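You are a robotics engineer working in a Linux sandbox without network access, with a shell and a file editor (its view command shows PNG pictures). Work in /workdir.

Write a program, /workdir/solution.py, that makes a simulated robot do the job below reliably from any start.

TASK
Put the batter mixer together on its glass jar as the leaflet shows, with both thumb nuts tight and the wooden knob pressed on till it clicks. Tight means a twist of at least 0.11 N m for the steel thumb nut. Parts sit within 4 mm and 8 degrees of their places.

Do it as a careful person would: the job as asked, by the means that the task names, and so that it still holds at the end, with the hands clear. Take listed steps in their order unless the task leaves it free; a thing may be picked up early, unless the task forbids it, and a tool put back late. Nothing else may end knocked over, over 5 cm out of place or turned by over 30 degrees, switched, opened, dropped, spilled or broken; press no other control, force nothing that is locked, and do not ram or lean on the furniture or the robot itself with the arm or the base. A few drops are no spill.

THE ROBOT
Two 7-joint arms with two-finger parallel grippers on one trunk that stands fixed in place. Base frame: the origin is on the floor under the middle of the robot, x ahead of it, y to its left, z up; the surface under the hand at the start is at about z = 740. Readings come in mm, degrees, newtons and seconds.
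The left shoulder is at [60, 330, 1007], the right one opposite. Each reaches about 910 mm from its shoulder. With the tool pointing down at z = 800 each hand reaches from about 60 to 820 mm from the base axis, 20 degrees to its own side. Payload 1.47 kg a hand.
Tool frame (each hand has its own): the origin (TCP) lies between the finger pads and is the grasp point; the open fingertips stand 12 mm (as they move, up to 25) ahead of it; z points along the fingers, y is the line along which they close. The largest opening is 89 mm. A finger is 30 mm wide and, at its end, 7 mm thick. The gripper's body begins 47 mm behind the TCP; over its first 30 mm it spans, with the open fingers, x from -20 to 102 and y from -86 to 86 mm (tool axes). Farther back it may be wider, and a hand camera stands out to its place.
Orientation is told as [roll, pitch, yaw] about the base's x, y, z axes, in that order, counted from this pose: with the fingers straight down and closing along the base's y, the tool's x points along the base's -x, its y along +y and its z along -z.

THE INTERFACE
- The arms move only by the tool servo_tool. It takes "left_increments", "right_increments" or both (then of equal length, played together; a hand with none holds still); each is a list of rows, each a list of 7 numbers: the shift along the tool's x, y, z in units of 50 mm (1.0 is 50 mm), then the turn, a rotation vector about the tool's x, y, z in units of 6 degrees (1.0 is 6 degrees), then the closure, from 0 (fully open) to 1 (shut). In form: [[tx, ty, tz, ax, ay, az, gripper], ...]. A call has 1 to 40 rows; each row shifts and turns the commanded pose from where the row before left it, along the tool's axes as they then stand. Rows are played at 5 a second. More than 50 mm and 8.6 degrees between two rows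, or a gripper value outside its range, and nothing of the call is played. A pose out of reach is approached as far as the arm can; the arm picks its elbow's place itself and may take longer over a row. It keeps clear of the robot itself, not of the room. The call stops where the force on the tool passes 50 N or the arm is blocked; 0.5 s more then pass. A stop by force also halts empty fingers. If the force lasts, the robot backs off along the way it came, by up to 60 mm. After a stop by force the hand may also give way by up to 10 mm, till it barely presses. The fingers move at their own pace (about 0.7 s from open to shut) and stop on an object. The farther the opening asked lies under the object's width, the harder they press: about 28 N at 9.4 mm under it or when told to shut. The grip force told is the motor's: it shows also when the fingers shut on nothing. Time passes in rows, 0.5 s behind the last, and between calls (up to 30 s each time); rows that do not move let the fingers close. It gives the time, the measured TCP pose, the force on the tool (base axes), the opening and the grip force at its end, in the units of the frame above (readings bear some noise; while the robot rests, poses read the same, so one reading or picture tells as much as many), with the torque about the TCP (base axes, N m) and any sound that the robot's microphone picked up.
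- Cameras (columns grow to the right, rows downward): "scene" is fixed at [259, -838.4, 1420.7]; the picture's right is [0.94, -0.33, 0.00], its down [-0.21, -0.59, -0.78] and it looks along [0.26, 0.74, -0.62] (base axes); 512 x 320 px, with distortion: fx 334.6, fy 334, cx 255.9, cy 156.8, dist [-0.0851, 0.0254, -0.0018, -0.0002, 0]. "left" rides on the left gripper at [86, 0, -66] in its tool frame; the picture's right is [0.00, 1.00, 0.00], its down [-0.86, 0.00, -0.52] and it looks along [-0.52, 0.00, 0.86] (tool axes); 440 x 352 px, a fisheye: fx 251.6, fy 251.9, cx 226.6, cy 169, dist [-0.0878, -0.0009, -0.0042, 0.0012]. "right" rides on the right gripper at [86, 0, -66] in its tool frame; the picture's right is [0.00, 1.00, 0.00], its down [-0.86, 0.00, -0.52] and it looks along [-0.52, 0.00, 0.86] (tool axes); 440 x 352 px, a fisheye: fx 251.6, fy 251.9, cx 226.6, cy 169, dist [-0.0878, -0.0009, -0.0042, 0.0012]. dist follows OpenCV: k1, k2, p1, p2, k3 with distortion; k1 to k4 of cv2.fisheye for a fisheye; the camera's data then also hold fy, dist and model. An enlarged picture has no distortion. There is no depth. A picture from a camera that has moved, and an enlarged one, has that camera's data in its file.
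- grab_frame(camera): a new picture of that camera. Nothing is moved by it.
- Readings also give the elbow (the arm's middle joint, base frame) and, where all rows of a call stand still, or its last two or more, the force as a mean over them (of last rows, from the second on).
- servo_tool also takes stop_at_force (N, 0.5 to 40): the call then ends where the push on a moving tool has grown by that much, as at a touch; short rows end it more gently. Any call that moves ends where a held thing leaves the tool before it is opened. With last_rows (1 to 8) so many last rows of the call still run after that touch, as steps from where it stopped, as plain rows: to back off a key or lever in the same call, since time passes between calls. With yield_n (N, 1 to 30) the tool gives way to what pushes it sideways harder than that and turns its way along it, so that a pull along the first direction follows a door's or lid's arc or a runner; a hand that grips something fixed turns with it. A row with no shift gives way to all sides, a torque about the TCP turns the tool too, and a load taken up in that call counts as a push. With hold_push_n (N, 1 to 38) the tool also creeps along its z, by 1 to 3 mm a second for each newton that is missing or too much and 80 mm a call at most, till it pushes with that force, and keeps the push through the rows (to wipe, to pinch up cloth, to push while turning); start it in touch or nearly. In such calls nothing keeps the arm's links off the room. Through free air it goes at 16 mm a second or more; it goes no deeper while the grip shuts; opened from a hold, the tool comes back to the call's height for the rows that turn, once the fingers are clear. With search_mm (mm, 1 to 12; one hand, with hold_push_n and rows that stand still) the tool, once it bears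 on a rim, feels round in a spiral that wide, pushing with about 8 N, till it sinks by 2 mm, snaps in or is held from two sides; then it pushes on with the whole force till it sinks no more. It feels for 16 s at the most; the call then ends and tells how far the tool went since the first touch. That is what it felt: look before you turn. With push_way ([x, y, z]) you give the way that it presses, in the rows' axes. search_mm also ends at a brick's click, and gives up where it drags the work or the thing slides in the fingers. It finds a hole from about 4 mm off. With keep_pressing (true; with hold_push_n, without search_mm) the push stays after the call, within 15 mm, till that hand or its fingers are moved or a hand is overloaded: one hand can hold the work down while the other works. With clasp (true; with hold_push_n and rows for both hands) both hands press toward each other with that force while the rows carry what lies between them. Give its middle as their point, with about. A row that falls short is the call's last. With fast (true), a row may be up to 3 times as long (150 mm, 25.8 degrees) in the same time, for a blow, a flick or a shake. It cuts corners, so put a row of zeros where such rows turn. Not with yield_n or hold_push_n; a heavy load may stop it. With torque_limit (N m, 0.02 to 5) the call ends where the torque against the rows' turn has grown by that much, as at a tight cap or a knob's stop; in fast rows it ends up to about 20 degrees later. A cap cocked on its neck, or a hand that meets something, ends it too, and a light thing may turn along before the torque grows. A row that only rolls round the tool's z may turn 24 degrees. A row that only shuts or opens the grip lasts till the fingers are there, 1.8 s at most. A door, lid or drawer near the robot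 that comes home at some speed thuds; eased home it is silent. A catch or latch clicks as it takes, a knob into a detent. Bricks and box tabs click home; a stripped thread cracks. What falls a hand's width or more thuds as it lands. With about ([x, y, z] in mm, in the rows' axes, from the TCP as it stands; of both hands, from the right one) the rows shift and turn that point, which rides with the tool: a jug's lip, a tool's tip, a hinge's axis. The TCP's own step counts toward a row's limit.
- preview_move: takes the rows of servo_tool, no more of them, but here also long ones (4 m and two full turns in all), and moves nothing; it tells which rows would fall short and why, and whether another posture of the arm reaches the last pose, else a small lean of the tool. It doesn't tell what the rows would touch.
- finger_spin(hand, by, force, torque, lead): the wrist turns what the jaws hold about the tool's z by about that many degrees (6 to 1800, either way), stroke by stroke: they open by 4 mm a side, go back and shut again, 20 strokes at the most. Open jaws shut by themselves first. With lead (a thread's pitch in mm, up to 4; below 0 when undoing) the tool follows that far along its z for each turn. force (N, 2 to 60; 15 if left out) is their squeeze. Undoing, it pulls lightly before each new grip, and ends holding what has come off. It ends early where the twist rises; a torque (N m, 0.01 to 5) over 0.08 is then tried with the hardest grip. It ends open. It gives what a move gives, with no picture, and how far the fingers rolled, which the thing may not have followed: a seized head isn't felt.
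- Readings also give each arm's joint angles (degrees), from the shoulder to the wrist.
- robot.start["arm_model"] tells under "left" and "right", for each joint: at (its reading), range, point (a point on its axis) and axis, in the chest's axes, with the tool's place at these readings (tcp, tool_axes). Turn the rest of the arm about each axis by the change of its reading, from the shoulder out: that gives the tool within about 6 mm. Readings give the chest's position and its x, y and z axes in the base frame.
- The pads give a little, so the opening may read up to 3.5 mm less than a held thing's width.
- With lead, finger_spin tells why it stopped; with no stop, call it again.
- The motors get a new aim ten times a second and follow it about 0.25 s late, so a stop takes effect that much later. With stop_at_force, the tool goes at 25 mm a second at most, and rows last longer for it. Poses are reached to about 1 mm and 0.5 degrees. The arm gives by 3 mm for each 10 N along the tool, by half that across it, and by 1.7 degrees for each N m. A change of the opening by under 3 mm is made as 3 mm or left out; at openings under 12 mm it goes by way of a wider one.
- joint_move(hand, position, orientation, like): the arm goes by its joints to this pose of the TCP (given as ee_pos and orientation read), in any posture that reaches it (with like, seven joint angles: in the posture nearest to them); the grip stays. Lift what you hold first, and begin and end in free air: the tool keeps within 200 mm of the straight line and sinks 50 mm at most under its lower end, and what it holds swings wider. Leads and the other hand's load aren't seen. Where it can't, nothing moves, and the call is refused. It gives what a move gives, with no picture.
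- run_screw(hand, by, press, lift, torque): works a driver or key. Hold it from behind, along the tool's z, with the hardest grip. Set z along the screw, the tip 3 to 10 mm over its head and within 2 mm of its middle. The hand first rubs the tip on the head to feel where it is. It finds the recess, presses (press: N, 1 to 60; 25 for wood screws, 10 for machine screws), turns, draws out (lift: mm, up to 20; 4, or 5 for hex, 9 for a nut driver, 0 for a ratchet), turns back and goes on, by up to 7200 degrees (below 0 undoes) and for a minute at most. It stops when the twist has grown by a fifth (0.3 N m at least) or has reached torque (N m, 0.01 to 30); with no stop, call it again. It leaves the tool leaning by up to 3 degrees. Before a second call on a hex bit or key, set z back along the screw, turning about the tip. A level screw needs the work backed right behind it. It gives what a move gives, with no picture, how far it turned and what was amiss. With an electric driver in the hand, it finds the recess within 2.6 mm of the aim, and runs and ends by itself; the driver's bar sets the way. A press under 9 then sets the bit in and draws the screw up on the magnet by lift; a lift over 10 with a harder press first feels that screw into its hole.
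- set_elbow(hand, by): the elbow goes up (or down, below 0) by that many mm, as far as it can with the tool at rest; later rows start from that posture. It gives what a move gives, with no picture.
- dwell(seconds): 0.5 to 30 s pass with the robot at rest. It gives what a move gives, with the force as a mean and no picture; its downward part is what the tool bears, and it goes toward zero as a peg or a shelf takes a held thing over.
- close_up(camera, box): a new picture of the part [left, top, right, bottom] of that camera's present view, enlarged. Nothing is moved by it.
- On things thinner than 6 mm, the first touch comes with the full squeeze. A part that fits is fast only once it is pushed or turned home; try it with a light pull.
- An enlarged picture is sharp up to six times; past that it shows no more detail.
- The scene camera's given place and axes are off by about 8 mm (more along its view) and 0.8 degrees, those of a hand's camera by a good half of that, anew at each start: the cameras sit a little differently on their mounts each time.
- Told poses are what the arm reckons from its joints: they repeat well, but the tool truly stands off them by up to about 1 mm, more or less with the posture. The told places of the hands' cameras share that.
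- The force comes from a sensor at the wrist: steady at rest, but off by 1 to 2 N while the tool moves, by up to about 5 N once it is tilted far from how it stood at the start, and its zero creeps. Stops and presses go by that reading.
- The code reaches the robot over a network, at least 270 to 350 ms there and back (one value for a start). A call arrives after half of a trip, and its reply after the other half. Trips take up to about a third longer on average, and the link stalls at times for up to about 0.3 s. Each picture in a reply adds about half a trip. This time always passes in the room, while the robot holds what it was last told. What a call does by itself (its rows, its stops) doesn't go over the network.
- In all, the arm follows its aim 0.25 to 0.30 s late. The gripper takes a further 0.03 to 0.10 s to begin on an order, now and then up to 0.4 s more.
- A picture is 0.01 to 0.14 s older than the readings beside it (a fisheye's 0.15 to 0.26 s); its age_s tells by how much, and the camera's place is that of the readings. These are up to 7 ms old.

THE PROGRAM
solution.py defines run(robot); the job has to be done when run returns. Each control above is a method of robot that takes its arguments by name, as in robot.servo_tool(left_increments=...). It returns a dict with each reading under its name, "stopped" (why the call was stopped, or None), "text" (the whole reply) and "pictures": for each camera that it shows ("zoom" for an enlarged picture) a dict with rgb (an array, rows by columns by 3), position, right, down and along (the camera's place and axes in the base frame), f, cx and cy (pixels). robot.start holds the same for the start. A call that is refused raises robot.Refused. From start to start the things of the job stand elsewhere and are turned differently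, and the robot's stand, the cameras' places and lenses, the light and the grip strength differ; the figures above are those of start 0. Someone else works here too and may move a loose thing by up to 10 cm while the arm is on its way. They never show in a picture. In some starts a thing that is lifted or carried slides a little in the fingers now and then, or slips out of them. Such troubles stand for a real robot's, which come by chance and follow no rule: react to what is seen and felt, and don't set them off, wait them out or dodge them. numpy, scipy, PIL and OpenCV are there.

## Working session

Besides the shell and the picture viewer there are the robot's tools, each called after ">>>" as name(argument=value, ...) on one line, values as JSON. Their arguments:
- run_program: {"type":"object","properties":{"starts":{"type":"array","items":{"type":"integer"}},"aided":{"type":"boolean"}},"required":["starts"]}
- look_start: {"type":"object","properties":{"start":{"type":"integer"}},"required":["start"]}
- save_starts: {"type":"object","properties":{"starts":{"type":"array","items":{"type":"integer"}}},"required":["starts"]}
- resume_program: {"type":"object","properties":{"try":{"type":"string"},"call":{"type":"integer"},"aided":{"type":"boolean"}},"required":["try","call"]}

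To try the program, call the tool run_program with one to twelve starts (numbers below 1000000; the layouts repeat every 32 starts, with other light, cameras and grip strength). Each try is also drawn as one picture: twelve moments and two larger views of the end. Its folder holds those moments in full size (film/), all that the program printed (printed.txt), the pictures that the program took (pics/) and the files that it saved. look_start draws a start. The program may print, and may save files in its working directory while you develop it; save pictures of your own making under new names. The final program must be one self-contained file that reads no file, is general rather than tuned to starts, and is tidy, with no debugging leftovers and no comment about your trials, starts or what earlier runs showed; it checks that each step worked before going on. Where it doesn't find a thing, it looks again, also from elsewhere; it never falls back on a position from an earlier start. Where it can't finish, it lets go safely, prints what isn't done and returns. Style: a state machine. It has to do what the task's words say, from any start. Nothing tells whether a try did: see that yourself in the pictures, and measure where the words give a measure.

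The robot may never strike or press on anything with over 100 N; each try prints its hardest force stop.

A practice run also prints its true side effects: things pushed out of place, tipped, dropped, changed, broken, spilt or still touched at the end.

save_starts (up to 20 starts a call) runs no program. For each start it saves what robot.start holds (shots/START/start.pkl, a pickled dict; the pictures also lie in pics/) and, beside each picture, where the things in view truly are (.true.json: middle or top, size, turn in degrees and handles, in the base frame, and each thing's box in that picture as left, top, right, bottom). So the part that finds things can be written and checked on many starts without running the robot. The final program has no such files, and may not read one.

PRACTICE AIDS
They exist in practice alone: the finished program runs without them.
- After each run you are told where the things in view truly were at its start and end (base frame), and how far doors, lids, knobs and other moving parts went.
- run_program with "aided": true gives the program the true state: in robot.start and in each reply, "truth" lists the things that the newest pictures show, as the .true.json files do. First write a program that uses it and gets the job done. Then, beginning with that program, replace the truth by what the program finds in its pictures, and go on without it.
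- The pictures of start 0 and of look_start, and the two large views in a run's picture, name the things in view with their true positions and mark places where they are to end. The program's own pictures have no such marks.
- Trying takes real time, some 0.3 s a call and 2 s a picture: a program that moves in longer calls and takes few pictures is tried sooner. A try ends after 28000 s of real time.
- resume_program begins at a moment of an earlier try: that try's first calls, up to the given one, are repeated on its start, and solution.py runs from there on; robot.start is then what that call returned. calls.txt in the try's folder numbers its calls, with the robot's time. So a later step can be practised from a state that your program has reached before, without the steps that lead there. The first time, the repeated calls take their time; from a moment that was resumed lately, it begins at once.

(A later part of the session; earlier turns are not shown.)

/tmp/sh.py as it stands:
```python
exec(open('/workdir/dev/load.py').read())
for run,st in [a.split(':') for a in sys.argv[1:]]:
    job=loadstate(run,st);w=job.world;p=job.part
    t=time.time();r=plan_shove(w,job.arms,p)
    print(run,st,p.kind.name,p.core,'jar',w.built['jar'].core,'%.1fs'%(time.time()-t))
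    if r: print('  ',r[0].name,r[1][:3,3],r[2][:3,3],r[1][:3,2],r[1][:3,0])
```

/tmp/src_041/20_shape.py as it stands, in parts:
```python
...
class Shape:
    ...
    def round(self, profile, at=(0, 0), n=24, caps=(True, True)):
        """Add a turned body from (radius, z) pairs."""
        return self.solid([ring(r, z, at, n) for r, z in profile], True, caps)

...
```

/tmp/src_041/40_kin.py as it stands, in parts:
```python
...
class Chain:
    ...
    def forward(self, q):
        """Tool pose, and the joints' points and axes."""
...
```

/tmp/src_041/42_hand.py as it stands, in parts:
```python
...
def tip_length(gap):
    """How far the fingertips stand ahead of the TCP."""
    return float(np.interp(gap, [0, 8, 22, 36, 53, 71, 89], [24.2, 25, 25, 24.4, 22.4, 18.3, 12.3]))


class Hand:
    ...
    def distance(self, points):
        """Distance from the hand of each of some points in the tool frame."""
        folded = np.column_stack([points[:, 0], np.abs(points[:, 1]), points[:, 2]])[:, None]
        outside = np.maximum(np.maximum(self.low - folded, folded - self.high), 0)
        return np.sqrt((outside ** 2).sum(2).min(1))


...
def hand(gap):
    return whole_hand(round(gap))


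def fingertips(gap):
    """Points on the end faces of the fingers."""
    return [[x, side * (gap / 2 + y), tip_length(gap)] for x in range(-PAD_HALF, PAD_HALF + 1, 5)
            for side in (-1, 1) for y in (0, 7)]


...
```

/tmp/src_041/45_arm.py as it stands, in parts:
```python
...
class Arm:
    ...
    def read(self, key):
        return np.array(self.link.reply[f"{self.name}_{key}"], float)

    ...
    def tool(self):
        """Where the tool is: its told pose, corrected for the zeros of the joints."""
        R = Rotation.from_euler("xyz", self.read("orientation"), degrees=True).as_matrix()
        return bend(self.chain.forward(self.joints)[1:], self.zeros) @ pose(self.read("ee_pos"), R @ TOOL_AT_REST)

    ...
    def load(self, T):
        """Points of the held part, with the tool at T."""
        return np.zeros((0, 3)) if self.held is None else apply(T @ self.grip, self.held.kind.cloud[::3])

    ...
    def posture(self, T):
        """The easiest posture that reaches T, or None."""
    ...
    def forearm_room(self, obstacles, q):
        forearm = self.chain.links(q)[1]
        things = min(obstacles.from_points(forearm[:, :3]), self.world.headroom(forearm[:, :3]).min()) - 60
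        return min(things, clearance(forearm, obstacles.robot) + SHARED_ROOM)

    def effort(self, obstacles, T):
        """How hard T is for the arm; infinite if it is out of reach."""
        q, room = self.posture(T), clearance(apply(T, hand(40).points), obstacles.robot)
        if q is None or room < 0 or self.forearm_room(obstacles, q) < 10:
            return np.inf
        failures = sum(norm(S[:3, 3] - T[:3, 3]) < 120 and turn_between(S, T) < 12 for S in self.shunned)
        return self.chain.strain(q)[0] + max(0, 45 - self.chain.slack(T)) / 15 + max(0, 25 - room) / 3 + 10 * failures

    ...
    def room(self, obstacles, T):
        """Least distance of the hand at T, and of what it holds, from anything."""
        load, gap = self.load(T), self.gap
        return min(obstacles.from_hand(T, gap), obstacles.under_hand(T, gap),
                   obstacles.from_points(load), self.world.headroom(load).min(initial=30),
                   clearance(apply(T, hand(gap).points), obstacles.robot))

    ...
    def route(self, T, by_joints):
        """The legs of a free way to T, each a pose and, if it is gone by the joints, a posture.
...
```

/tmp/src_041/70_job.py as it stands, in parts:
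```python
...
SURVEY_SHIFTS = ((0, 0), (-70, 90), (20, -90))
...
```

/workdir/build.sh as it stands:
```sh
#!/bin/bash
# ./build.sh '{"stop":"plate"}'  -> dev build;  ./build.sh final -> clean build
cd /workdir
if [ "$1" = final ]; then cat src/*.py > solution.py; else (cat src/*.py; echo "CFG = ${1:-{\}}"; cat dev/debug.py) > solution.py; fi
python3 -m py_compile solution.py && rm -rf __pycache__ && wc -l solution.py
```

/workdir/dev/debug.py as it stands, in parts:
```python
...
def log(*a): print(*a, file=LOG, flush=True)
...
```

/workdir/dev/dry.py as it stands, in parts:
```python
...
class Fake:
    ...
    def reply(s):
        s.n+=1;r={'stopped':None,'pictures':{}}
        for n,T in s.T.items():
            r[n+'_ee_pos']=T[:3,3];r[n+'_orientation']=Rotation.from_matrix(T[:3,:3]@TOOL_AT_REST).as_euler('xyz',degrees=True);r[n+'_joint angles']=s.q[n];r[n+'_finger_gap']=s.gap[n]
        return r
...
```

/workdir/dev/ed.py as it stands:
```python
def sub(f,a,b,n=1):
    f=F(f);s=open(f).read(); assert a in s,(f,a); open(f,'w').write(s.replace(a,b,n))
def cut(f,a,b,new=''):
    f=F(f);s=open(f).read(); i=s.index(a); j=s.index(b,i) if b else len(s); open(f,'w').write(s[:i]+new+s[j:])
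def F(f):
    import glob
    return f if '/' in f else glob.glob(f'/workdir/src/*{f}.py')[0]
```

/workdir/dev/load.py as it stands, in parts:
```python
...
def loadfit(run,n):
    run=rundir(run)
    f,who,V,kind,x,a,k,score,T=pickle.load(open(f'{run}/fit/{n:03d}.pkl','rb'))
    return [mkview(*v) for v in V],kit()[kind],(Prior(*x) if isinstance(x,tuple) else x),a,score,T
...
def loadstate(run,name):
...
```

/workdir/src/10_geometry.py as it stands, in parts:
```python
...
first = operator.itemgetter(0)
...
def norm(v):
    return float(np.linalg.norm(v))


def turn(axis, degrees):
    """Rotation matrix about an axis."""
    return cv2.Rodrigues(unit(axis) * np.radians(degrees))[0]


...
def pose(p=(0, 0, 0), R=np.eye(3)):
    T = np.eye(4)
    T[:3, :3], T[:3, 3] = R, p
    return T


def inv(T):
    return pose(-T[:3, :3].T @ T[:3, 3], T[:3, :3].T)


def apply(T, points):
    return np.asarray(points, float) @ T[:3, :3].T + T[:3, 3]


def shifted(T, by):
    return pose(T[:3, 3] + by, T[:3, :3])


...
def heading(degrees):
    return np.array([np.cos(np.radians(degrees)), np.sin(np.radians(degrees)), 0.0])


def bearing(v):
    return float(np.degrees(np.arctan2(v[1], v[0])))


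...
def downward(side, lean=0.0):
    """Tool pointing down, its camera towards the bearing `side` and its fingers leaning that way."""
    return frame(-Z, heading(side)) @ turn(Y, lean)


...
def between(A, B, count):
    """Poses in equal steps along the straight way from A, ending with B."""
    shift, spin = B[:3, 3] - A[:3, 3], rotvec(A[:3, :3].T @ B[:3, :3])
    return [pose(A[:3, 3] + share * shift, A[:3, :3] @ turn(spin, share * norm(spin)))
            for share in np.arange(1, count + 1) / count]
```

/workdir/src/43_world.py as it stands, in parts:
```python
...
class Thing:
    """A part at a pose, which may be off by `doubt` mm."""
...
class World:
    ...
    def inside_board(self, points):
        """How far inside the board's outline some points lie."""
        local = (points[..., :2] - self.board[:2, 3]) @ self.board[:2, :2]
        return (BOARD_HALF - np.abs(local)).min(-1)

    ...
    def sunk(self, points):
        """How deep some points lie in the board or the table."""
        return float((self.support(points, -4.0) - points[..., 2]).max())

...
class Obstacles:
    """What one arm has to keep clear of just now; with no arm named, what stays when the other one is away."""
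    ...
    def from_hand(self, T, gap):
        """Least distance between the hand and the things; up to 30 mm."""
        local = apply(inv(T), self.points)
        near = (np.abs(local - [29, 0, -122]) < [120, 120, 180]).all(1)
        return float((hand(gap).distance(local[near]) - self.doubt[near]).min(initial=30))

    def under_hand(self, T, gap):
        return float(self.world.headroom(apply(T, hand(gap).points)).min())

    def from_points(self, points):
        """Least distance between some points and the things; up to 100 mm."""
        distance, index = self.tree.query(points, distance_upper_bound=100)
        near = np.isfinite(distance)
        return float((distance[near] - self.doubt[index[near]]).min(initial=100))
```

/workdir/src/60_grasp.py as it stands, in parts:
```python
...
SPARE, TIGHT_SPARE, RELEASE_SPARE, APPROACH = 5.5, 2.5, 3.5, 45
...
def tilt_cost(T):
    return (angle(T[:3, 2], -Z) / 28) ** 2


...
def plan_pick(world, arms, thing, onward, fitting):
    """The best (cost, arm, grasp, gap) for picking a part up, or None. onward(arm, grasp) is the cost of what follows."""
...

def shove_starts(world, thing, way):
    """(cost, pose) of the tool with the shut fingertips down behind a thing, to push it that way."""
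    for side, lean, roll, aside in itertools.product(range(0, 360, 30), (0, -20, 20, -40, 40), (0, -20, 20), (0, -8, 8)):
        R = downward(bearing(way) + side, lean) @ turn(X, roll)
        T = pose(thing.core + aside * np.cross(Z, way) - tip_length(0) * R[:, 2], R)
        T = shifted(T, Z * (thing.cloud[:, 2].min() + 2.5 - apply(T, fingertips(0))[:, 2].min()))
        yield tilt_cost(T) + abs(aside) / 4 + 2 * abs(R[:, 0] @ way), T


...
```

```bash
cd /workdir; cat > /tmp/e2.py <<'E'
exec(open('/workdir/dev/ed.py').read())
cut('grasp','\n\n\n\ndef shove_starts',None,'''


def shove_starts(thing, way):
    """(cost, pose) of the tool with the shut fingertips down at a thing's middle, set to push it that way."""
    for side, lean, roll, aside in itertools.product(range(0, 360, 30), (0, -20, 20, -40, 40), (0, -20, 20), (0, -8, 8)):
        R = downward(bearing(way) + side, lean) @ turn(X, roll)
        T = pose(thing.core + aside * np.cross(Z, way) - tip_length(0) * R[:, 2], R)
        T = shifted(T, Z * (thing.cloud[:, 2].min() + 2.5 - apply(T, fingertips(0))[:, 2].min()))
        yield tilt_cost(T) + abs(aside) / 4 + 2 * abs(R[:, 0] @ way), T


def shove_ways(world, arms, thing):
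    """The (cost, bearing, distance) of each free way along which a thing might be pushed, the best first."""
    obstacles, cloud, ways = Obstacles(world, None, thing), thing.cloud, []
    tall = cKDTree(obstacles.points[obstacles.points[:, 2] > world.table + 45, :2])
    for side, far in itertools.product(range(0, 360, 15), (45, 80)):
        path = np.vstack([cloud + distance * heading(side) for distance in np.arange(far, 5, -7)])
        end = path[:len(cloud)]
        free = obstacles.from_points(path) > min(3, obstacles.from_points(cloud) - 1) and world.sunk(path) < 4
        if free and (heading(side)[0] > 0 or world.inside_board(end).min() > 0):
            reach = min(norm((end.mean(0) - arm.chain.shoulder)[:2]) for arm in arms)
            cost = max(0, 110 - tall.query(end[:, :2])[0].min()) / 10 + max(0, reach - 560) / 20 + far / 40
            ways.append((cost + max(0, 20 - np.abs(world.inside_board(end)).min()) / 5, side, far))
    return sorted(ways)


def plan_shove(world, arms, thing):
    """The (arm, start, end) with which shut fingers push a thing to where it can be picked up, or None."""
    obstacles, others = Obstacles(world, None, thing), copy.copy(world)
    others.loose = [other for other in world.loose if other is not thing]
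    for _, side, far in shove_ways(world, arms, thing)[:16]:
        way, moved = heading(side), Thing(thing.kind, shifted(thing.T, far * heading(side)))
        if plan_pick(others, arms, moved, lambda arm, grasp: 0, False) is None:
            continue
        for _, T in sorted(shove_starts(thing, way), key=first):
            behind = (shifted(T, -back * way) for back in itertools.count(10, 2))
            start = next(S for S in behind if hand(0).distance(apply(inv(S), thing.cloud)).min() > 5)
            end = shifted(start, (far + 5) * way)
            path = [shifted(start, APPROACH * Z), shifted(start, 20 * Z), start, *between(start, end, 5)]
            if all(obstacles.under_hand(S, 0) > 1.2 and obstacles.from_hand(S, 0) > 2 for S in path):
                for arm in arms:
                    if all(arm.effort(obstacles, S) < np.inf for S in (path[0], start, end)):
                        return arm, start, end
    return None


''')
E
python3 /tmp/e2.py; sed -n '/^def rest_options/,/^def shove_starts/p' src/60_grasp.py | tail -5; OMP_NUM_THREADS=1 python3 /tmp/sh.py 041_start37:461_plan 041_start43:139_plan
cat > /tmp/sunk.py <<'E'
exec(open('/workdir/dev/load.py').read())
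import re
for run in sorted(glob.glob('/workdir/runs/03[4-9]*')+glob.glob('/workdir/runs/04*')):
    sts=sorted(glob.glob(run+'/state/*_pick.pkl'))
    if not sts or not os.path.exists(run+'/log.txt'): continue
    try: w=loadstate(os.path.basename(run),os.path.basename(sts[0])[:-4]).world
    except Exception as e: continue
    out=[]
    for st in glob.glob(run+'/state/*_plan.pkl'):
        p=loadstate(os.path.basename(run),os.path.basename(st)[:-4]).part
        s=w.sunk(p.cloud)
        if s>1.8: out.append(f'{p.kind.name}@{os.path.basename(st)[:-9]}:{s:.1f}')
    if out: print(os.path.basename(run),out)
E
OMP_NUM_THREADS=1 python3 /tmp/sunk.py
```

```text
                options.append((cost + tilts[tilt] + 0.5 * drop + facing, shifted(T, Z * drop)))
    return options


def shove_starts(thing, way):
041_start37 461_plan brass gear [676.36  -5.78 745.88] jar [515.2   20.64 764.48] 28.4s
   left [683.91  29.86 771.17] [696.85 -18.43 771.17] [-0.19 -0.67 -0.72] [-0.54 -0.54  0.64]
041_start43 139_plan beater [724.09 -41.67 767.04] jar [614.98 -28.85 764.97] 34.7s
   right [769.52 -75.54 784.16] [726.22 -50.54 784.16] [ 0.01  0.69 -0.72] [0.38 0.66 0.64]
034_start14 ['beater@147:1.9']
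034_start29 ['beater@127:5.5', 'beater@184:1.9', 'beater@86:7.8']
034_start31 ['brass gear@465:2.3', 'brass gear@459:2.6', 'brass gear@386:2.1', 'brass gear@471:3.0', 'brass gear@477:1.9', 'brass gear@489:2.2', 'brass gear@495:3.2']
034_start5 ['beater@159:1.9']
039_start1 ['beater@86:2.6']
041_start43 ['beater@186:17.4']
041_start44 ['brass gear@679:2.0']
```

```bash
cd /workdir; cat > /tmp/e3.py <<'E'
exec(open('/workdir/dev/ed.py').read())
sub('grasp','np.arange(far, 5, -7)','np.arange(far, 9, -7)')
sub('grasp','free = obstacles.from_points(path) > min(3, obstacles.from_points(cloud) - 1) and world.sunk(path) < 4','free = obstacles.from_points(path) > 2.5 and world.sunk(path) < 4')
E
python3 /tmp/e3.py; OMP_NUM_THREADS=1 python3 /tmp/sh.py 041_start43:139_plan 041_start44:1053_plan; grep -n '^==\|!!' runs/041_start43/log.txt | sed -n 10,32p | cut -c1-140;  grep -n '^==\|!!' runs/041_start37/log.txt | awk '/#4[0-9][0-9]|#3[7-9][0-9]|!!/' | tail -32 | cut -c1-140; sed -n 135,142p runs/041_start43/calls.txt | cut -c1-100
```

```text
041_start43 139_plan beater [724.09 -41.67 767.04] jar [614.98 -28.85 764.97] 37.1s
   left [715.88   5.11 784.16] [740.88 -38.19 784.16] [ 0.01 -0.69 -0.72] [ 0.38 -0.66  0.64]
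041_start44 1053_plan bridge [546.52  66.91 755.92] jar [617.65  17.25 761.74] 18.7s
   left [522.96   0.91 782.23] [522.96  85.91 782.23] [ 0.64 -0.   -0.77] [-0.77  0.   -0.64]
61:== #135 t=371 real=725 beater 2: choose
62:== #135 t=371 real=725 beater 2: find
64:== #139 t=380 real=738 beater 2: plan
67:!!  ['plan'] no grasp reaches the beater
68:== #139 t=380 real=743 beater 2: choose
69:== #139 t=380 real=743 beater 2: find
71:== #143 t=395 real=766 beater 2: plan
74:!!  ['plan'] no grasp reaches the beater
75:== #143 t=395 real=768 beater 2: choose
76:== #143 t=395 real=768 beater 2: find
78:== #147 t=407 real=785 beater 2: plan
81:!!  ['plan'] no grasp reaches the beater
82:== #147 t=407 real=787 beater 2: choose
83:== #147 t=407 real=787 beater 2: find
85:== #151 t=419 real=802 beater 2: plan
88:!!  ['plan'] no grasp reaches the beater
89:== #151 t=419 real=804 beater 2: choose
90:== #151 t=419 real=804 beater 2: find
93:== #155 t=431 real=822 beater 2: plan
95:== #155 t=431 real=824 beater 2: pick
99:== #165 t=454 real=855 beater 2: hand_over
102:!!  ['hand_over', 'take'] the beater has shifted
103:== #173 t=476 real=897 beater 2: choose
182:== #418 t=1002 real=1676 brass gear 1: plan
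184:== #418 t=1002 real=1682 brass gear 1: pick
188:== #428 t=1028 real=1700 brass gear 1: fit
195:== #445 t=1063 real=1735 brass gear 1: check
198:== #452 t=1070 real=1743 brass gear 2: choose
199:== #452 t=1070 real=1743 brass gear 2: find
202:== #461 t=1098 real=1769 brass gear 2: plan
205:!!  ['plan'] no grasp reaches the brass gear
206:== #461 t=1098 real=1770 brass gear 2: choose
207:== #461 t=1098 real=1770 brass gear 2: find
209:== #470 t=1123 real=1791 brass gear 2: plan
212:!!  ['plan'] no grasp reaches the brass gear
213:== #470 t=1123 real=1791 brass gear 2: choose
214:== #470 t=1123 real=1791 brass gear 2: find
216:== #474 t=1133 real=1802 brass gear 2: plan
219:!!  ['plan'] no grasp reaches the brass gear
220:== #474 t=1133 real=1802 brass gear 2: choose
221:== #474 t=1133 real=1802 brass gear 2: find
223:== #483 t=1156 real=1822 brass gear 2: plan
226:!!  ['plan'] no grasp reaches the brass gear
227:== #483 t=1156 real=1823 brass gear 2: choose
228:== #483 t=1156 real=1823 brass gear 2: find
230:== #492 t=1179 real=1844 brass gear 2: plan
233:!!  ['plan'] no grasp reaches the brass gear
234:== #492 t=1179 real=1845 brass gear 2: choose
235:== #492 t=1179 real=1845 brass gear 2: find
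240:!!  ['plan'] no grasp reaches the brass gear
247:!!  ['plan'] no grasp reaches the brass gear
254:!!  ['plan'] no grasp reaches the brass gear
261:!!  ['plan'] no grasp reaches the brass gear
268:!!  ['plan'] no grasp reaches the brass gear
276:!!  ['plan'] no grasp reaches the brass gear
135 372.0 s close_up
136 376.0 s servo_tool
137 376.4 s close_up
138 379.5 s servo_tool
139 379.8 s close_up
140 390.5 s servo_tool
141 390.9 s close_up
142 394.6 s servo_tool
```

```bash
cd /workdir; ./build.sh '{"troubles":12,"resume":"/workdir/runs/041_start43/state/139_plan.pkl"}'
```

```text
2514 solution.py
```

>>> resume_program(try="041_start43", call=139)

```text
start 43: the program ran to its end; ended at 1324 s after 361 calls; force stops 0; side effects: none; picture: runs/042_start43/film.png
truly, at the start (base frame, mm): wire beater middle [724.0, -42.0, 767.0], turned 104.0 degrees; wire beater middle [758.0, 240.0, 767.0], turned 87.0 degrees; cream gear plate middle [594.0, 260.0, 775.0], turned 35.0 degrees; small brass gear middle [575.0, 98.0, 758.0], turned 50.0 degrees; small brass gear middle [689.0, 71.0, 758.0], turned -164.0 degrees; large red gear middle [435.0, -355.0, 779.0], turned 104.0 degrees; green bridge middle [620.0, -230.0, 764.0], turned -90.0 degrees; green crank middle [508.0, -254.0, 767.0], turned 76.0 degrees; steel thumb nut middle [670.0, -405.0, 759.0], turned 85.0 degrees; steel thumb nut middle [612.0, -396.0, 759.0], turned 106.0 degrees; wooden crank knob middle [579.0, -298.0, 764.0], turned 14.0 degrees; glass mixer jar middle [615.0, -30.0, 807.0], turned -90.0 degrees; oak parts board middle [595.0, -30.0, 754.0], turned -90.0 degrees
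truly, at the end (base frame, mm): wire beater middle [746.0, -80.0, 767.0], turned 120.0 degrees; wire beater middle [556.0, 18.0, 828.0], turned 161.0 degrees; cream gear plate middle [594.0, 260.0, 775.0], turned 35.0 degrees; small brass gear middle [574.0, 103.0, 758.0], turned 50.0 degrees; small brass gear middle [689.0, 71.0, 758.0], turned -164.0 degrees; large red gear middle [435.0, -355.0, 779.0], turned 104.0 degrees; green bridge middle [620.0, -230.0, 764.0], turned -90.0 degrees; green crank middle [508.0, -254.0, 767.0], turned 76.0 degrees; steel thumb nut middle [670.0, -405.0, 759.0], turned 85.0 degrees; steel thumb nut middle [612.0, -396.0, 759.0], turned 106.0 degrees; wooden crank knob middle [579.0, -298.0, 764.0], turned 14.0 degrees
beater 2: no grasp reaches the beater
beater 2: no grasp reaches the beater
beater 2: the beater was hemmed in and had to be pushed aside
beater 2: the jar is not where it was
beater 2: the jar is not where it seemed to be
beater 2: the jar is not where it seemed to be
beater 2: the jar is not where it seemed to be
beater 2: the jar is not where it seemed to be
beater 2: the jar is not where it seemed to be
beater 2: the jar is not where it seemed to be
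beater 2: the jar is not where it seemed to be
Not done: beater 2, plate, brass gear 1, brass gear 2, red gear, bridge, thumb nut 1, thumb nut 2, crank, knob
```

```bash
cd /workdir; head -75 runs/042_start43/log.txt | cut -c1-230
```

```text
== #139 t=380 real=293 beater 2: plan
  plan none 1.8s
  plan none 1.2s
!!  ['plan'] no grasp reaches the beater
== #139 t=380 real=300 beater 2: choose
== #139 t=380 real=300 beater 2: find
  fit35 identify r beater a=0.49 core [724.08 -41.39 766.77] tilt 97.2 yaw -62.2
== #143 t=393 real=314 beater 2: plan
  plan none 0.7s
  plan none 0.9s
!!  ['plan'] no grasp reaches the beater
== #143 t=393 real=316 beater 2: choose
== #143 t=393 real=316 beater 2: find
  fit36 identify r beater a=0.52 core [724.19 -41.47 767.01] tilt 97.3 yaw -62.0
== #147 t=405 real=329 beater 2: plan
  plan none 0.7s
  plan none 0.9s
  plan right cost 2.8 gcost 1.5 tilt 7 side 21 pitch 90 g [-14.71  14.71  33.  ] room 5.7 open 11 0.9s
  plan right cost 0.8 gcost 0.0 tilt 22 side 21 pitch 75 g [-14.55  14.55  46.71] room 19.3 open 11 0.7s
  plan right cost 1.8 gcost 0.0 tilt 7 side 21 pitch 90 g [-14.71  14.71  45.  ] room 9.7 open 11 0.9s
  plan right cost 2.3 gcost 1.5 tilt 22 side 21 pitch 75 g [-16.75  16.75  35.12] room 8.4 open 11 0.7s
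   #148 off right [0.26 0.26 1.92] 0.3 at [ 400.  -561.3 1100. ] [] 
   #154 servo_tool left {'stop_at_force': 5} pos [716.4   5.1 784.1] F [-0.7 -0.4  0.9] M [ 0.15 -0.08  0.02] gap 0.0 stop=None []
   #155 servo_tool left {'stop_at_force': 10} pos [740.6 -38.8 784.6] F [-0.9 -0.2  1. ] M [ 0.16 -0.1   0.04] gap 0.0 stop=None []
   #156 off left [ 0.11 -0.93  1.83] 0.4 at [738.06 -33.67 783.61] [] 
!!  ['plan', 'shove'] the beater was hemmed in and had to be pushed aside
== #157 t=469 real=418 beater 2: survey
   #159 off left [-1.6  -1.18  0.37] 0.6 at [ 309.05  449.65 1098.34] [] 
   #175 joint_move left {'hand': 'left'} pos [ 572.6   89.5 1053.6] F [-0.7 -0.3 -0.1] M [ 0.07 -0.1   0.03] gap 88.7 stop=None []
   #178 off right [ 0.19  0.37 -1.86] 0.3 at [ 310.14 -409.45 1098.09] [] 
  stock rails 620,-229; plate 594,261; red gear 435,-353; bridge 623,-230; crank 508,-254; brass gear 571,103; brass gear 688,72; beater 749,-82; thumb nut 671,-404; thumb nut 617,-396; knob 579,-297; stand 705,226; stand 705,140;
== #189 t=526 real=489 beater 2: choose
== #189 t=526 real=489 beater 2: find
   #190 off right [ 0.59 -2.14  0.09] 0.4 at [708.79 -81.17 903.67] [] 
   #193 joint_move right {'hand': 'right'} pos [ 696.6 -170.9  966.4] F [ 0.3  0.8 -0.8] M [ 0.04 -0.05 -0.02] gap 88.7 stop=None []
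  fit37 identify r beater a=0.49 core [746.15 -79.65 768.13] tilt 92.5 yaw -55.9
== #196 t=563 real=515 beater 2: plan
  plan right cost 2.5 gcost 0.4 tilt 17 side 32 pitch 75 g [-15.65  15.65  40.91] room 8.7 open 11 0.6s
== #196 t=563 real=515 beater 2: gauge
   #197 off right [ 2.08 -2.11  1.84] 0.4 at [ 400.  -561.3 1100. ] [] 
   #198 off left [-0.37 -0.28 -3.26] 0.4 at [628.26 -29.11 975.05] [] 
  fit38 locate_base l jar a=0.03 core [613.8  -26.39 767.52] tilt 0.2 yaw -88.8 d [-2.46 -1.19  2.54] r [-0.19 -0.06  1.33]
  fit39 locate_base l jar a=0.06 core [601.19 -17.24 766.37] tilt 0.7 yaw -132.4
  fit40 locate_base l jar a=0.06 core [598.21 -16.48 768.19] tilt 0.8 yaw -135.0 d [ 1.47 -2.72  1.8 ] r [ 0.14 -0.04 -2.64]
!!  ['gauge', 'inspect'] the jar is not where it was
== #201 t=582 real=531 beater 2: survey
   #202 off left [1.42 1.07 0.81] 0.3 at [ 309.05  409.65 1098.34] [] 
   #204 joint_move left {'hand': 'left'} pos [ 464.5  409.7 1075.7] F [-0.8 -0.3 -0.1] M [ 0.05 -0.13  0.  ] gap 88.7 stop=None []
   #220 off left [1.22 1.19 0.64] 0.2 at [ 400.   560.7 1100. ] [] 
  stock rails 620,-229; plate 594,261; red gear 437,-354; bridge 622,-228; crank 508,-254; brass gear 688,70; brass gear 574,-295; beater 751,-79; thumb nut 613,-395; thumb nut 671,-404; knob 574,100; stand 704,226; stand 705,141;
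== #232 t=639 real=596 beater 2: choose
== #232 t=639 real=596 beater 2: find
   #233 off right [-0.86  1.29 -1.93] 0.4 at [715.76 -98.39 897.39] [] 
  fit41 identify r beater a=0.49 core [746.1  -79.32 767.34] tilt 92.2 yaw -56.1
== #236 t=669 real=618 beater 2: plan
  plan right cost 3.4 gcost 0.0 tilt 17 side 32 pitch 75 g [-14.55  14.55  46.71] room 28.5 open 11 0.5s
== #236 t=669 real=622 beater 2: gauge
   #238 joint_move right {'hand': 'right'} pos [ 399.8 -561.9 1100.3] F [ 0.2  0.8 -0.8] M [-0.12  0.01  0.  ] gap 88.7 stop=None []
  fit42 locate_base l jar a=0.17 core [583.32  37.1  765.58] tilt 0.7 yaw -90.0 d [ 0.9  -1.67  0.62] r [-0.49  0.33  0.08]
  fit43 locate_base l jar a=0.20 core [583.6   36.6  766.15] tilt 1.2 yaw -17.7
  fit44 locate_base l jar a=0.21 core [582.87  35.82 765.54] tilt 2.0 yaw -17.3 d [-0.45 -0.98 -0.61] r [0.43 0.64 0.42]
!!  ['gauge', 'inspect', 'refute'] the jar is not where it seemed to be
== #242 t=691 real=640 beater 2: survey
   #247 joint_move left {'hand': 'left'} pos [ 572.   450.2 1053.3] F [-0.9  0.1  0.5] M [ 0.02 -0.07  0.  ] gap 88.7 stop=None []
   #261 off left [-2.77  0.67 -2.64] 0.6 at [ 400.   560.7 1100. ] [] 
  stock rails 620,-229; plate 593,261; red gear 437,-353; bridge 623,-229; crank 509,-254; brass gear 688,71; brass gear 571,107; beater 749,-80; thumb nut 671,-404; thumb nut 613,-395; knob 580,-297; stand 704,226; stand 705,140;
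== #273 t=747 real=701 beater 2: choose
== #273 t=747 real=701 beater 2: find
   #274 joint_move right {'hand': 'right'} pos [ 677.7 -120.9  964.3] F [-0.2  0.7  0. ] M [-0.05 -0.06 -0.08] gap 88.7 stop=None []
  fit45 identify r beater a=0.51 core [745.91 -79.39 767.6 ] tilt 92.3 yaw -56.0
== #278 t=772 real=719 beater 2: plan
  plan right cost 3.3 gcost 0.0 tilt 17 side 32 pitch 75 g [-14.55  14.55  46.71] room 28.6 open 11 0.2s
== #278 t=772 real=720 beater 2: gauge
   #280 off left [-0.04 -0.78 -2.03] 0.2 at [598.28  34.74 975.05] [] 
  fit46 locate_base l jar a=0.18 core [583.4   36.28 766.33] tilt 0.8 yaw -83.1 d [-1.28 -1.6   1.35] r [-0.17  0.6   6.97]
```

View /workdir/runs/042_start43/film.png

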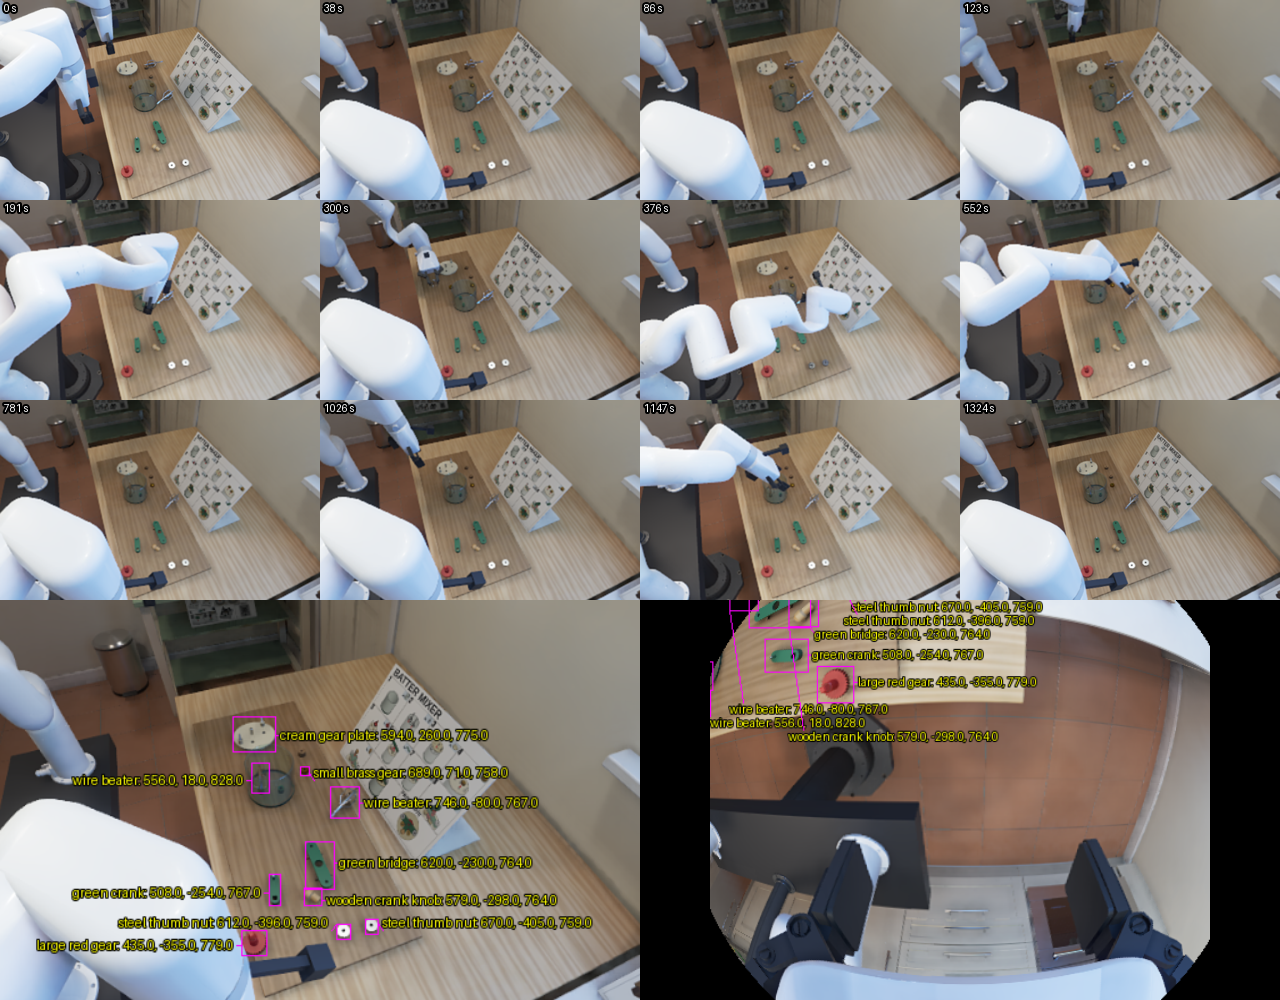

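```bash
cd /workdir; sed -n 186,201p runs/042_start43/calls.txt | cut -c1-120; ls runs/042_start43/film runs/042_start43/pics | head -60; ls runs/042_start43/state | sort -n | head -30; cat src/40_kin.py
```

```text
186 523.2 s servo_tool
187 523.5 s close_up
188 525.9 s servo_tool
189 526.2 s close_up
190 552.0 s servo_tool
191 552.4 s close_up
192 555.0 s servo_tool
193 559.2 s joint_move
194 561.3 s servo_tool
195 562.6 s servo_tool
196 563.0 s close_up
197 572.0 s servo_tool
198 578.6 s servo_tool
199 579.0 s close_up
200 582.2 s servo_tool
201 582.6 s close_up
runs/042_start43/film:
00_0s.png
01_38s.png
02_86s.png
03_123s.png
04_191s.png
05_300s.png
06_376s.png
07_552s.png
08_781s.png
09_1026s.png
10_1147s.png
11_1324s.png

runs/042_start43/pics:
172_zoom.json
172_zoom.png
174_zoom.json
174_zoom.png
176_zoom.json
176_zoom.png
179_zoom.json
179_zoom.png
181_zoom.json
181_zoom.png
196_zoom.json
196_zoom.png
198_zoom.json
198_zoom.png
200_zoom.json
200_zoom.png
202_zoom.json
202_zoom.png
204_zoom.json
204_zoom.png
207_zoom.json
207_zoom.png
209_zoom.json
209_zoom.png
211_zoom.json
211_zoom.png
213_zoom.json
213_zoom.png
216_zoom.json
216_zoom.png
218_zoom.json
218_zoom.png
220_zoom.json
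220_zoom.png
223_zoom.json
223_zoom.png
225_zoom.json
225_zoom.png
227_zoom.json
227_zoom.png
230_zoom.json
230_zoom.png
235_zoom.json
235_zoom.png
238_zoom.json
139_choose.pkl
139_find.pkl
139_plan.pkl
143_choose.pkl
143_find.pkl
143_plan.pkl
147_plan.pkl
157_survey.pkl
189_choose.pkl
189_find.pkl
196_gauge.pkl
196_plan.pkl
201_survey.pkl
232_choose.pkl
232_find.pkl
236_gauge.pkl
236_plan.pkl
242_survey.pkl
273_choose.pkl
273_find.pkl
278_gauge.pkl
278_plan.pkl
283_survey.pkl
314_choose.pkl
314_find.pkl
321_gauge.pkl
321_plan.pkl
326_survey.pkl
357_choose.pkl
357_find.pkl
# ---------------------------------------------------------------- kinematics

def balls(start, end, radius, count):
    """A rod as so many rows of (x, y, z, radius)."""
    return np.column_stack([np.linspace(start, end, count), np.full(count, radius)])


def clearance(points, rods):
    """Least distance from some rods' balls to some points, or to other balls."""
    return float(((cdist(points[:, :3], rods[:, :3]) - rods[:, 3]).min(1) - points[:, 3:].sum(1)).min(initial=np.inf))


class Chain:
    """Forward and inverse kinematics of one arm, from the robot's own description."""

    def __init__(self, model, chest):
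        self.at = np.array(model["at"])
        self.low, self.high = np.array(model["range"]).T
        self.points = apply(chest, model["point"])
        self.axes = unit(np.array(model["axis"]) @ chest[:3, :3].T)
        self.tool = chest @ pose(model["tcp"], frame(model["tool_axes"][2], model["tool_axes"][0]))
        self.shoulder = self.points[1]
        self.span = norm(self.points[3] - self.shoulder) + norm(self.points[4] - self.points[3])
        self.wrist = apply(inv(self.tool), self.points[5])
        self.column = balls(self.shoulder - 270 * Z, self.shoulder, 110, 5)

    def forward(self, q):
        """Tool pose, and the joints' points and axes."""
        R, p = np.eye(3), np.zeros(3)
        points, axes = np.empty((7, 3)), np.empty((7, 3))
        for i, change in enumerate(np.radians(q - self.at)):
            points[i], axes[i] = R @ self.points[i] + p, R @ self.axes[i]
            R = R @ cv2.Rodrigues(self.axes[i] * change)[0]
            p = points[i] - R @ self.points[i]
        return pose(p, R) @ self.tool, points, axes

    def links(self, q):
        """The upper arm, and the forearm with the wrist, as balls with the room that the robot keeps round them."""
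        elbow, wrist, _, flange = self.forward(q)[1][3:]
        return balls(self.shoulder, elbow, 110, 5), np.vstack([balls(elbow, wrist, 70, 8), balls(wrist, flange, 55, 3)])

    def strain(self, q):
        """How awkward a posture is, and the slope of that."""
        easy = np.array([20, 10, 0, 95, 0, 75, 0])
        weight = np.array([0.3, 0.3, 0.8, 0.3, 0.3, 0.3, 0.1]) / 90 ** 2
        over = np.maximum(q - self.high + 35, 0) - np.maximum(self.low + 35 - q, 0)
        cost = weight @ (q - easy) ** 2 + over @ over / 25 ** 2
        return cost, 2 * weight * (q - easy) + 2 * over / 25 ** 2

    def slack(self, T):
        """How much farther the arm could stretch at a pose of the tool."""
        x, y, z = apply(inv(T), self.shoulder)
        return self.span - np.hypot(np.hypot(x, y) - norm(self.wrist[:2]), z - self.wrist[2])

    def descend(self, T, q, relax=True):
        """Posture for T found from q, or None. With relax the elbow is eased on the way."""
        q = np.array(q, float)
        for step in range(60):
            now, points, axes = self.forward(q)
            error = np.r_[(T[:3, 3] - now[:3, 3]) / 300,
                          cv2.Rodrigues(T[:3, :3] @ now[:3, :3].T)[0].ravel()]
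            J = np.vstack([np.cross(axes, now[:3, 3] - points).T / 300, axes.T])
            back = J.T @ np.linalg.inv(J @ J.T + (1e-4 + 0.02 * min(error @ error, 1)) * np.eye(6))
            dq = np.degrees(back @ error)
            if relax and step < 40:
                dq -= np.clip((np.eye(7) - back @ J) @ self.strain(q)[1] * 1500, -6, 6)
            if norm(error) < 1e-3 and np.abs(dq).max() < 0.3:
                return q
            q = np.clip(q + dq * min(1, 25 / np.abs(dq).max()), self.low + 4, self.high - 4)
        return None

    def postures(self, T):
        """Postures that reach T with the elbow up."""
        wrist = T[:3, 3] - 200 * T[:3, 2] - self.shoulder
        swing = bearing(wrist) * self.axes[0, 2]
        found = []
        for roll, bend in ((0, 75), (70, 75), (-70, 75), (0, -40)):
            q = np.array([swing, 15, 0, 95, roll, bend, 0], float)
            now = self.forward(q)
            spin = bearing(now[0][:3, :3].T @ T[:3, 0]) * np.sign(now[2][6] @ now[0][:3, 2])
            for q[6] in {np.clip(spin, -160, 160), np.clip(spin - 360 * np.sign(spin), -160, 160)}:
                if abs(wrap(q[6] - spin)) < 60:
                    end = self.descend(T, q)
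                    if end is not None and all(np.abs(end - f).max() > 15 for f in found):
                        found.append(end)
        return [q for q in found if self.forward(q)[1][3, 2] > self.shoulder[2] + 20]
```

```bash
cd /workdir; python3 - <<'E'
exec(open('/workdir/dev/load.py').read())
R='/workdir/runs/042_start43'
im=cv2.imread(R+'/film/07_552s.png');print(im.shape)
h,w=im.shape[:2]
a=cv2.resize(im[int(h*.15):int(h*.75),int(w*.3):int(w*.72)],(800,715),interpolation=cv2.INTER_CUBIC)
im=cv2.imread(R+'/film/08_781s.png');b=cv2.resize(im[int(h*.15):int(h*.75),int(w*.3):int(w*.72)],(800,715),interpolation=cv2.INTER_CUBIC)
V=loadfit('042_start43',37)[0]+loadfit('042_start43',43)[0]
row=np.hstack([cv2.resize(v.rgb[:,:,::-1],(400,400)) for v in V])
cv2.imwrite('/workdir/dev/m.png',np.vstack([np.hstack([a,b]),row]))
for st in ('189_find','196_plan'):
    job=loadstate('042_start43',st);a=job.arms[1];print(st,a.joints,a.tool[:3,3],a.read('elbow'),a.chain.forward(a.joints)[1][3:],a.forearm_room(Obstacles(job.world,a),a.joints))
for v in V[:2]:
    T=v.told@inv(a.mount);q=a.posture(T);print(T[:3,3],T[:3,2],T[:3,0],q,a.chain.forward(q)[1][3:],a.forearm_room(Obstacles(job.world,a),q),a.room(Obstacles(job.world,a),T))
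E
```

```text
(400, 640, 3)
189_find [ 17.9 -32.4  10.6 123.9   6.8  90.4  26.8] [ 310.26 -159.29 1098.12] [ -50.9 -356.  1282. ] [[ -50.84 -355.83 1282.18]
 [ 253.8  -194.04 1347.68]
 [ 253.8  -194.04 1347.68]
 [ 317.24 -159.93 1247.67]] 40.0
196_plan [  -0.1   33.2    2.5  105.3   93.5   48.  -132.4] [ 697.66 -170.88  862.62] [ 263.9 -327.9 1223.9] [[ 264.42 -328.11 1223.53]
 [ 549.1  -313.24 1018.58]
 [ 549.1  -313.24 1018.58]
 [ 629.7  -287.06  929.1 ]] 40.0
[709.38 -83.31 903.77] [ 0.52 -0.01 -0.86] [ 0.86 -0.    0.52] [ 28.85  30.66  -7.52  97.16 -19.96  25.09  39.56] [[ 233.45 -242.37 1232.56]
 [ 531.77 -130.17 1085.3 ]
 [ 531.77 -130.17 1085.3 ]
 [ 632.16  -82.38 1032.14]] 40.0 30.0
[ 697.66 -170.88  862.62] [ 0.45  0.77 -0.45] [0.22 0.39 0.89] [   0.08   33.11    2.41  105.27   93.7    48.   -132.49] [[ 264.06 -327.57 1223.86]
 [ 549.14 -312.38 1019.49]
 [ 549.14 -312.38 1019.49]
 [ 629.94 -286.14  930.2 ]] 40.0 30.0
```

View /workdir/dev/m.png

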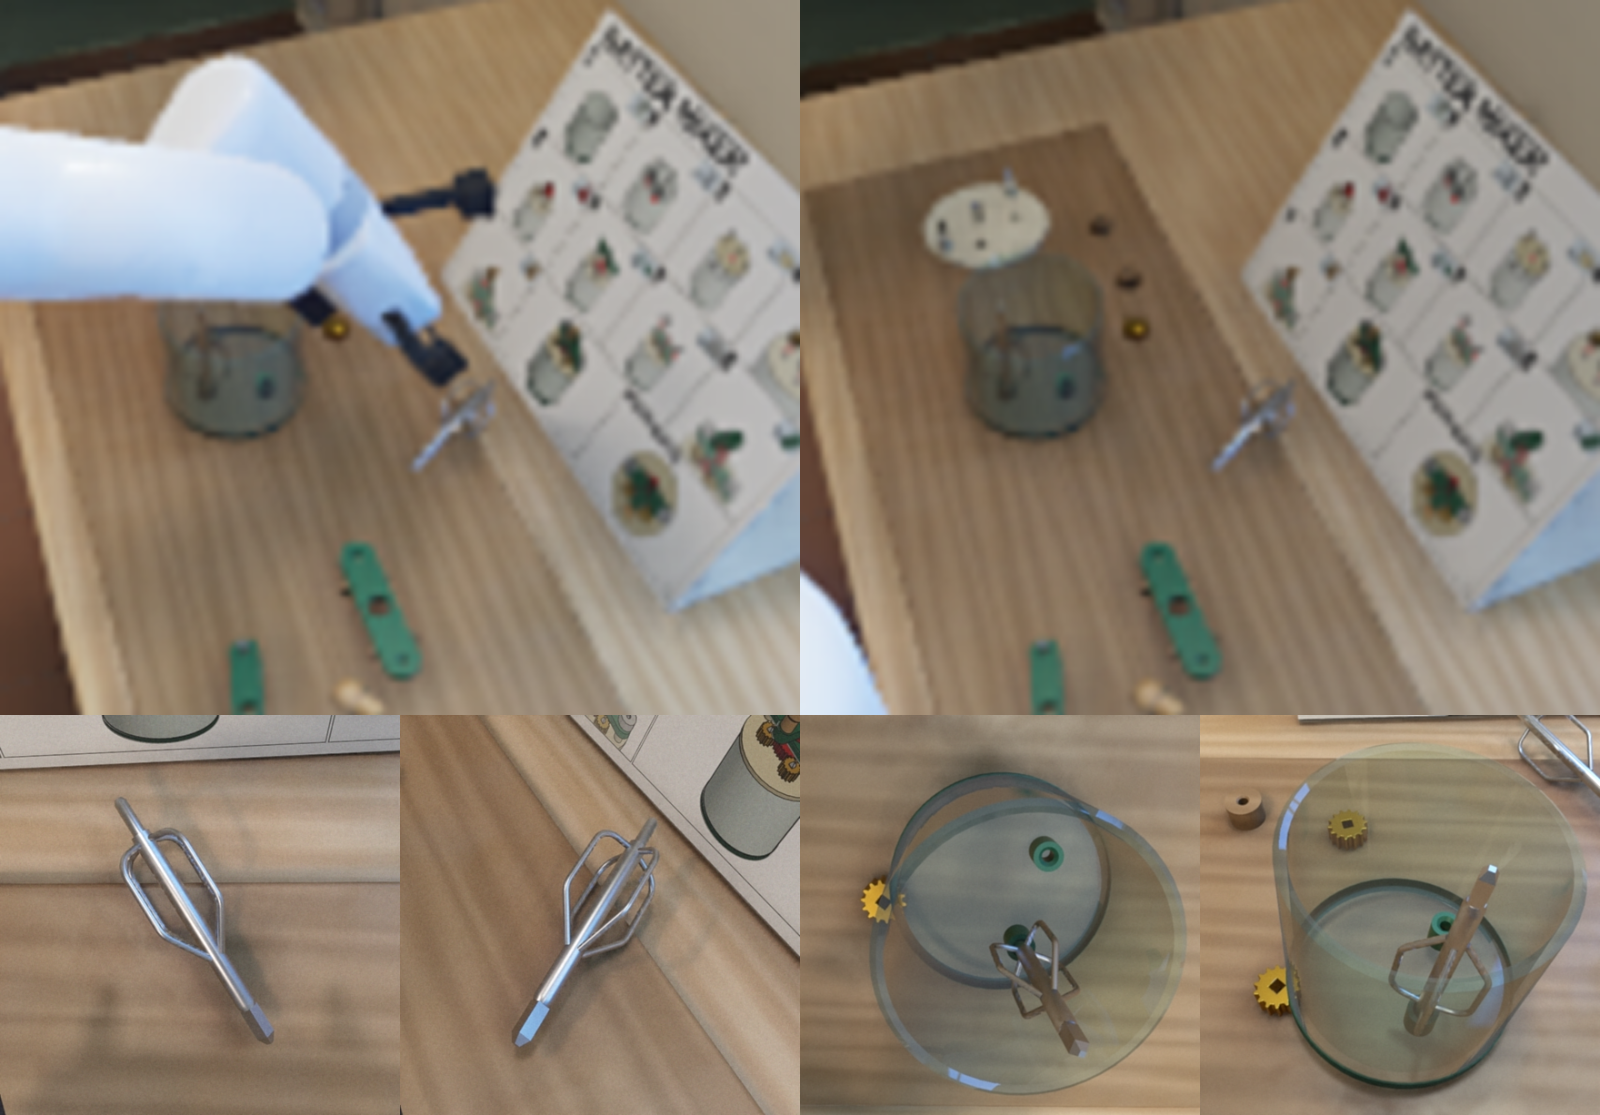

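```bash
cd /workdir; cat > /tmp/r.py <<'E'
exec(open('/workdir/dev/load.py').read())
job=loadstate('042_start43','157_survey');a=job.arms[0];o=Obstacles(job.world,a)
print(a.tool[:3,3],'room shut',a.room(o,a.tool),'open',o.from_hand(a.tool,88.8))
job.link.reply['left_finger_gap']=88.8
shift=SURVEY_SHIFTS[job.surveys%3];x,y=265,500
eye = np.array([np.clip(x + shift[0], 400, 600), np.clip(y + shift[1], -450, 450), 1160.0])
R = downward(0, 16 + np.degrees(np.arctan2(x - eye[0], 400)));T=pose(eye - R @ a.mount[:3, 3], R)
r=a.route(T,False);print([(S[:3,3],q is not None) for S,q in r])
print([round(a.room(o,S),1) for S in between(a.tool,r[0][0],45)])
E
python3 /tmp/r.py
```

```text
[737.85 -34.18 829.34] room shut 7.51413812711551 open 0.0
[(array([ 309.05,  449.65, 1098.34]), False)]
[0.0, 0.0, 0.0, 2.4, 5.2, 5.4, 3.8, 6.3, 14.9, 26.1, 30.0, 30.0, 30.0, 30.0, 30.0, 30.0, 30.0, 30.0, 30.0, 30.0, 30.0, 30.0, 30.0, 30.0, 30.0, 30.0, 30.0, 30.0, 30.0, 30.0, 30.0, 30.0, 30.0, 30.0, 30.0, 30.0, 30.0, 30.0, 30.0, 30.0, 30.0, 30.0, 30.0, 30.0, 30.0]
```

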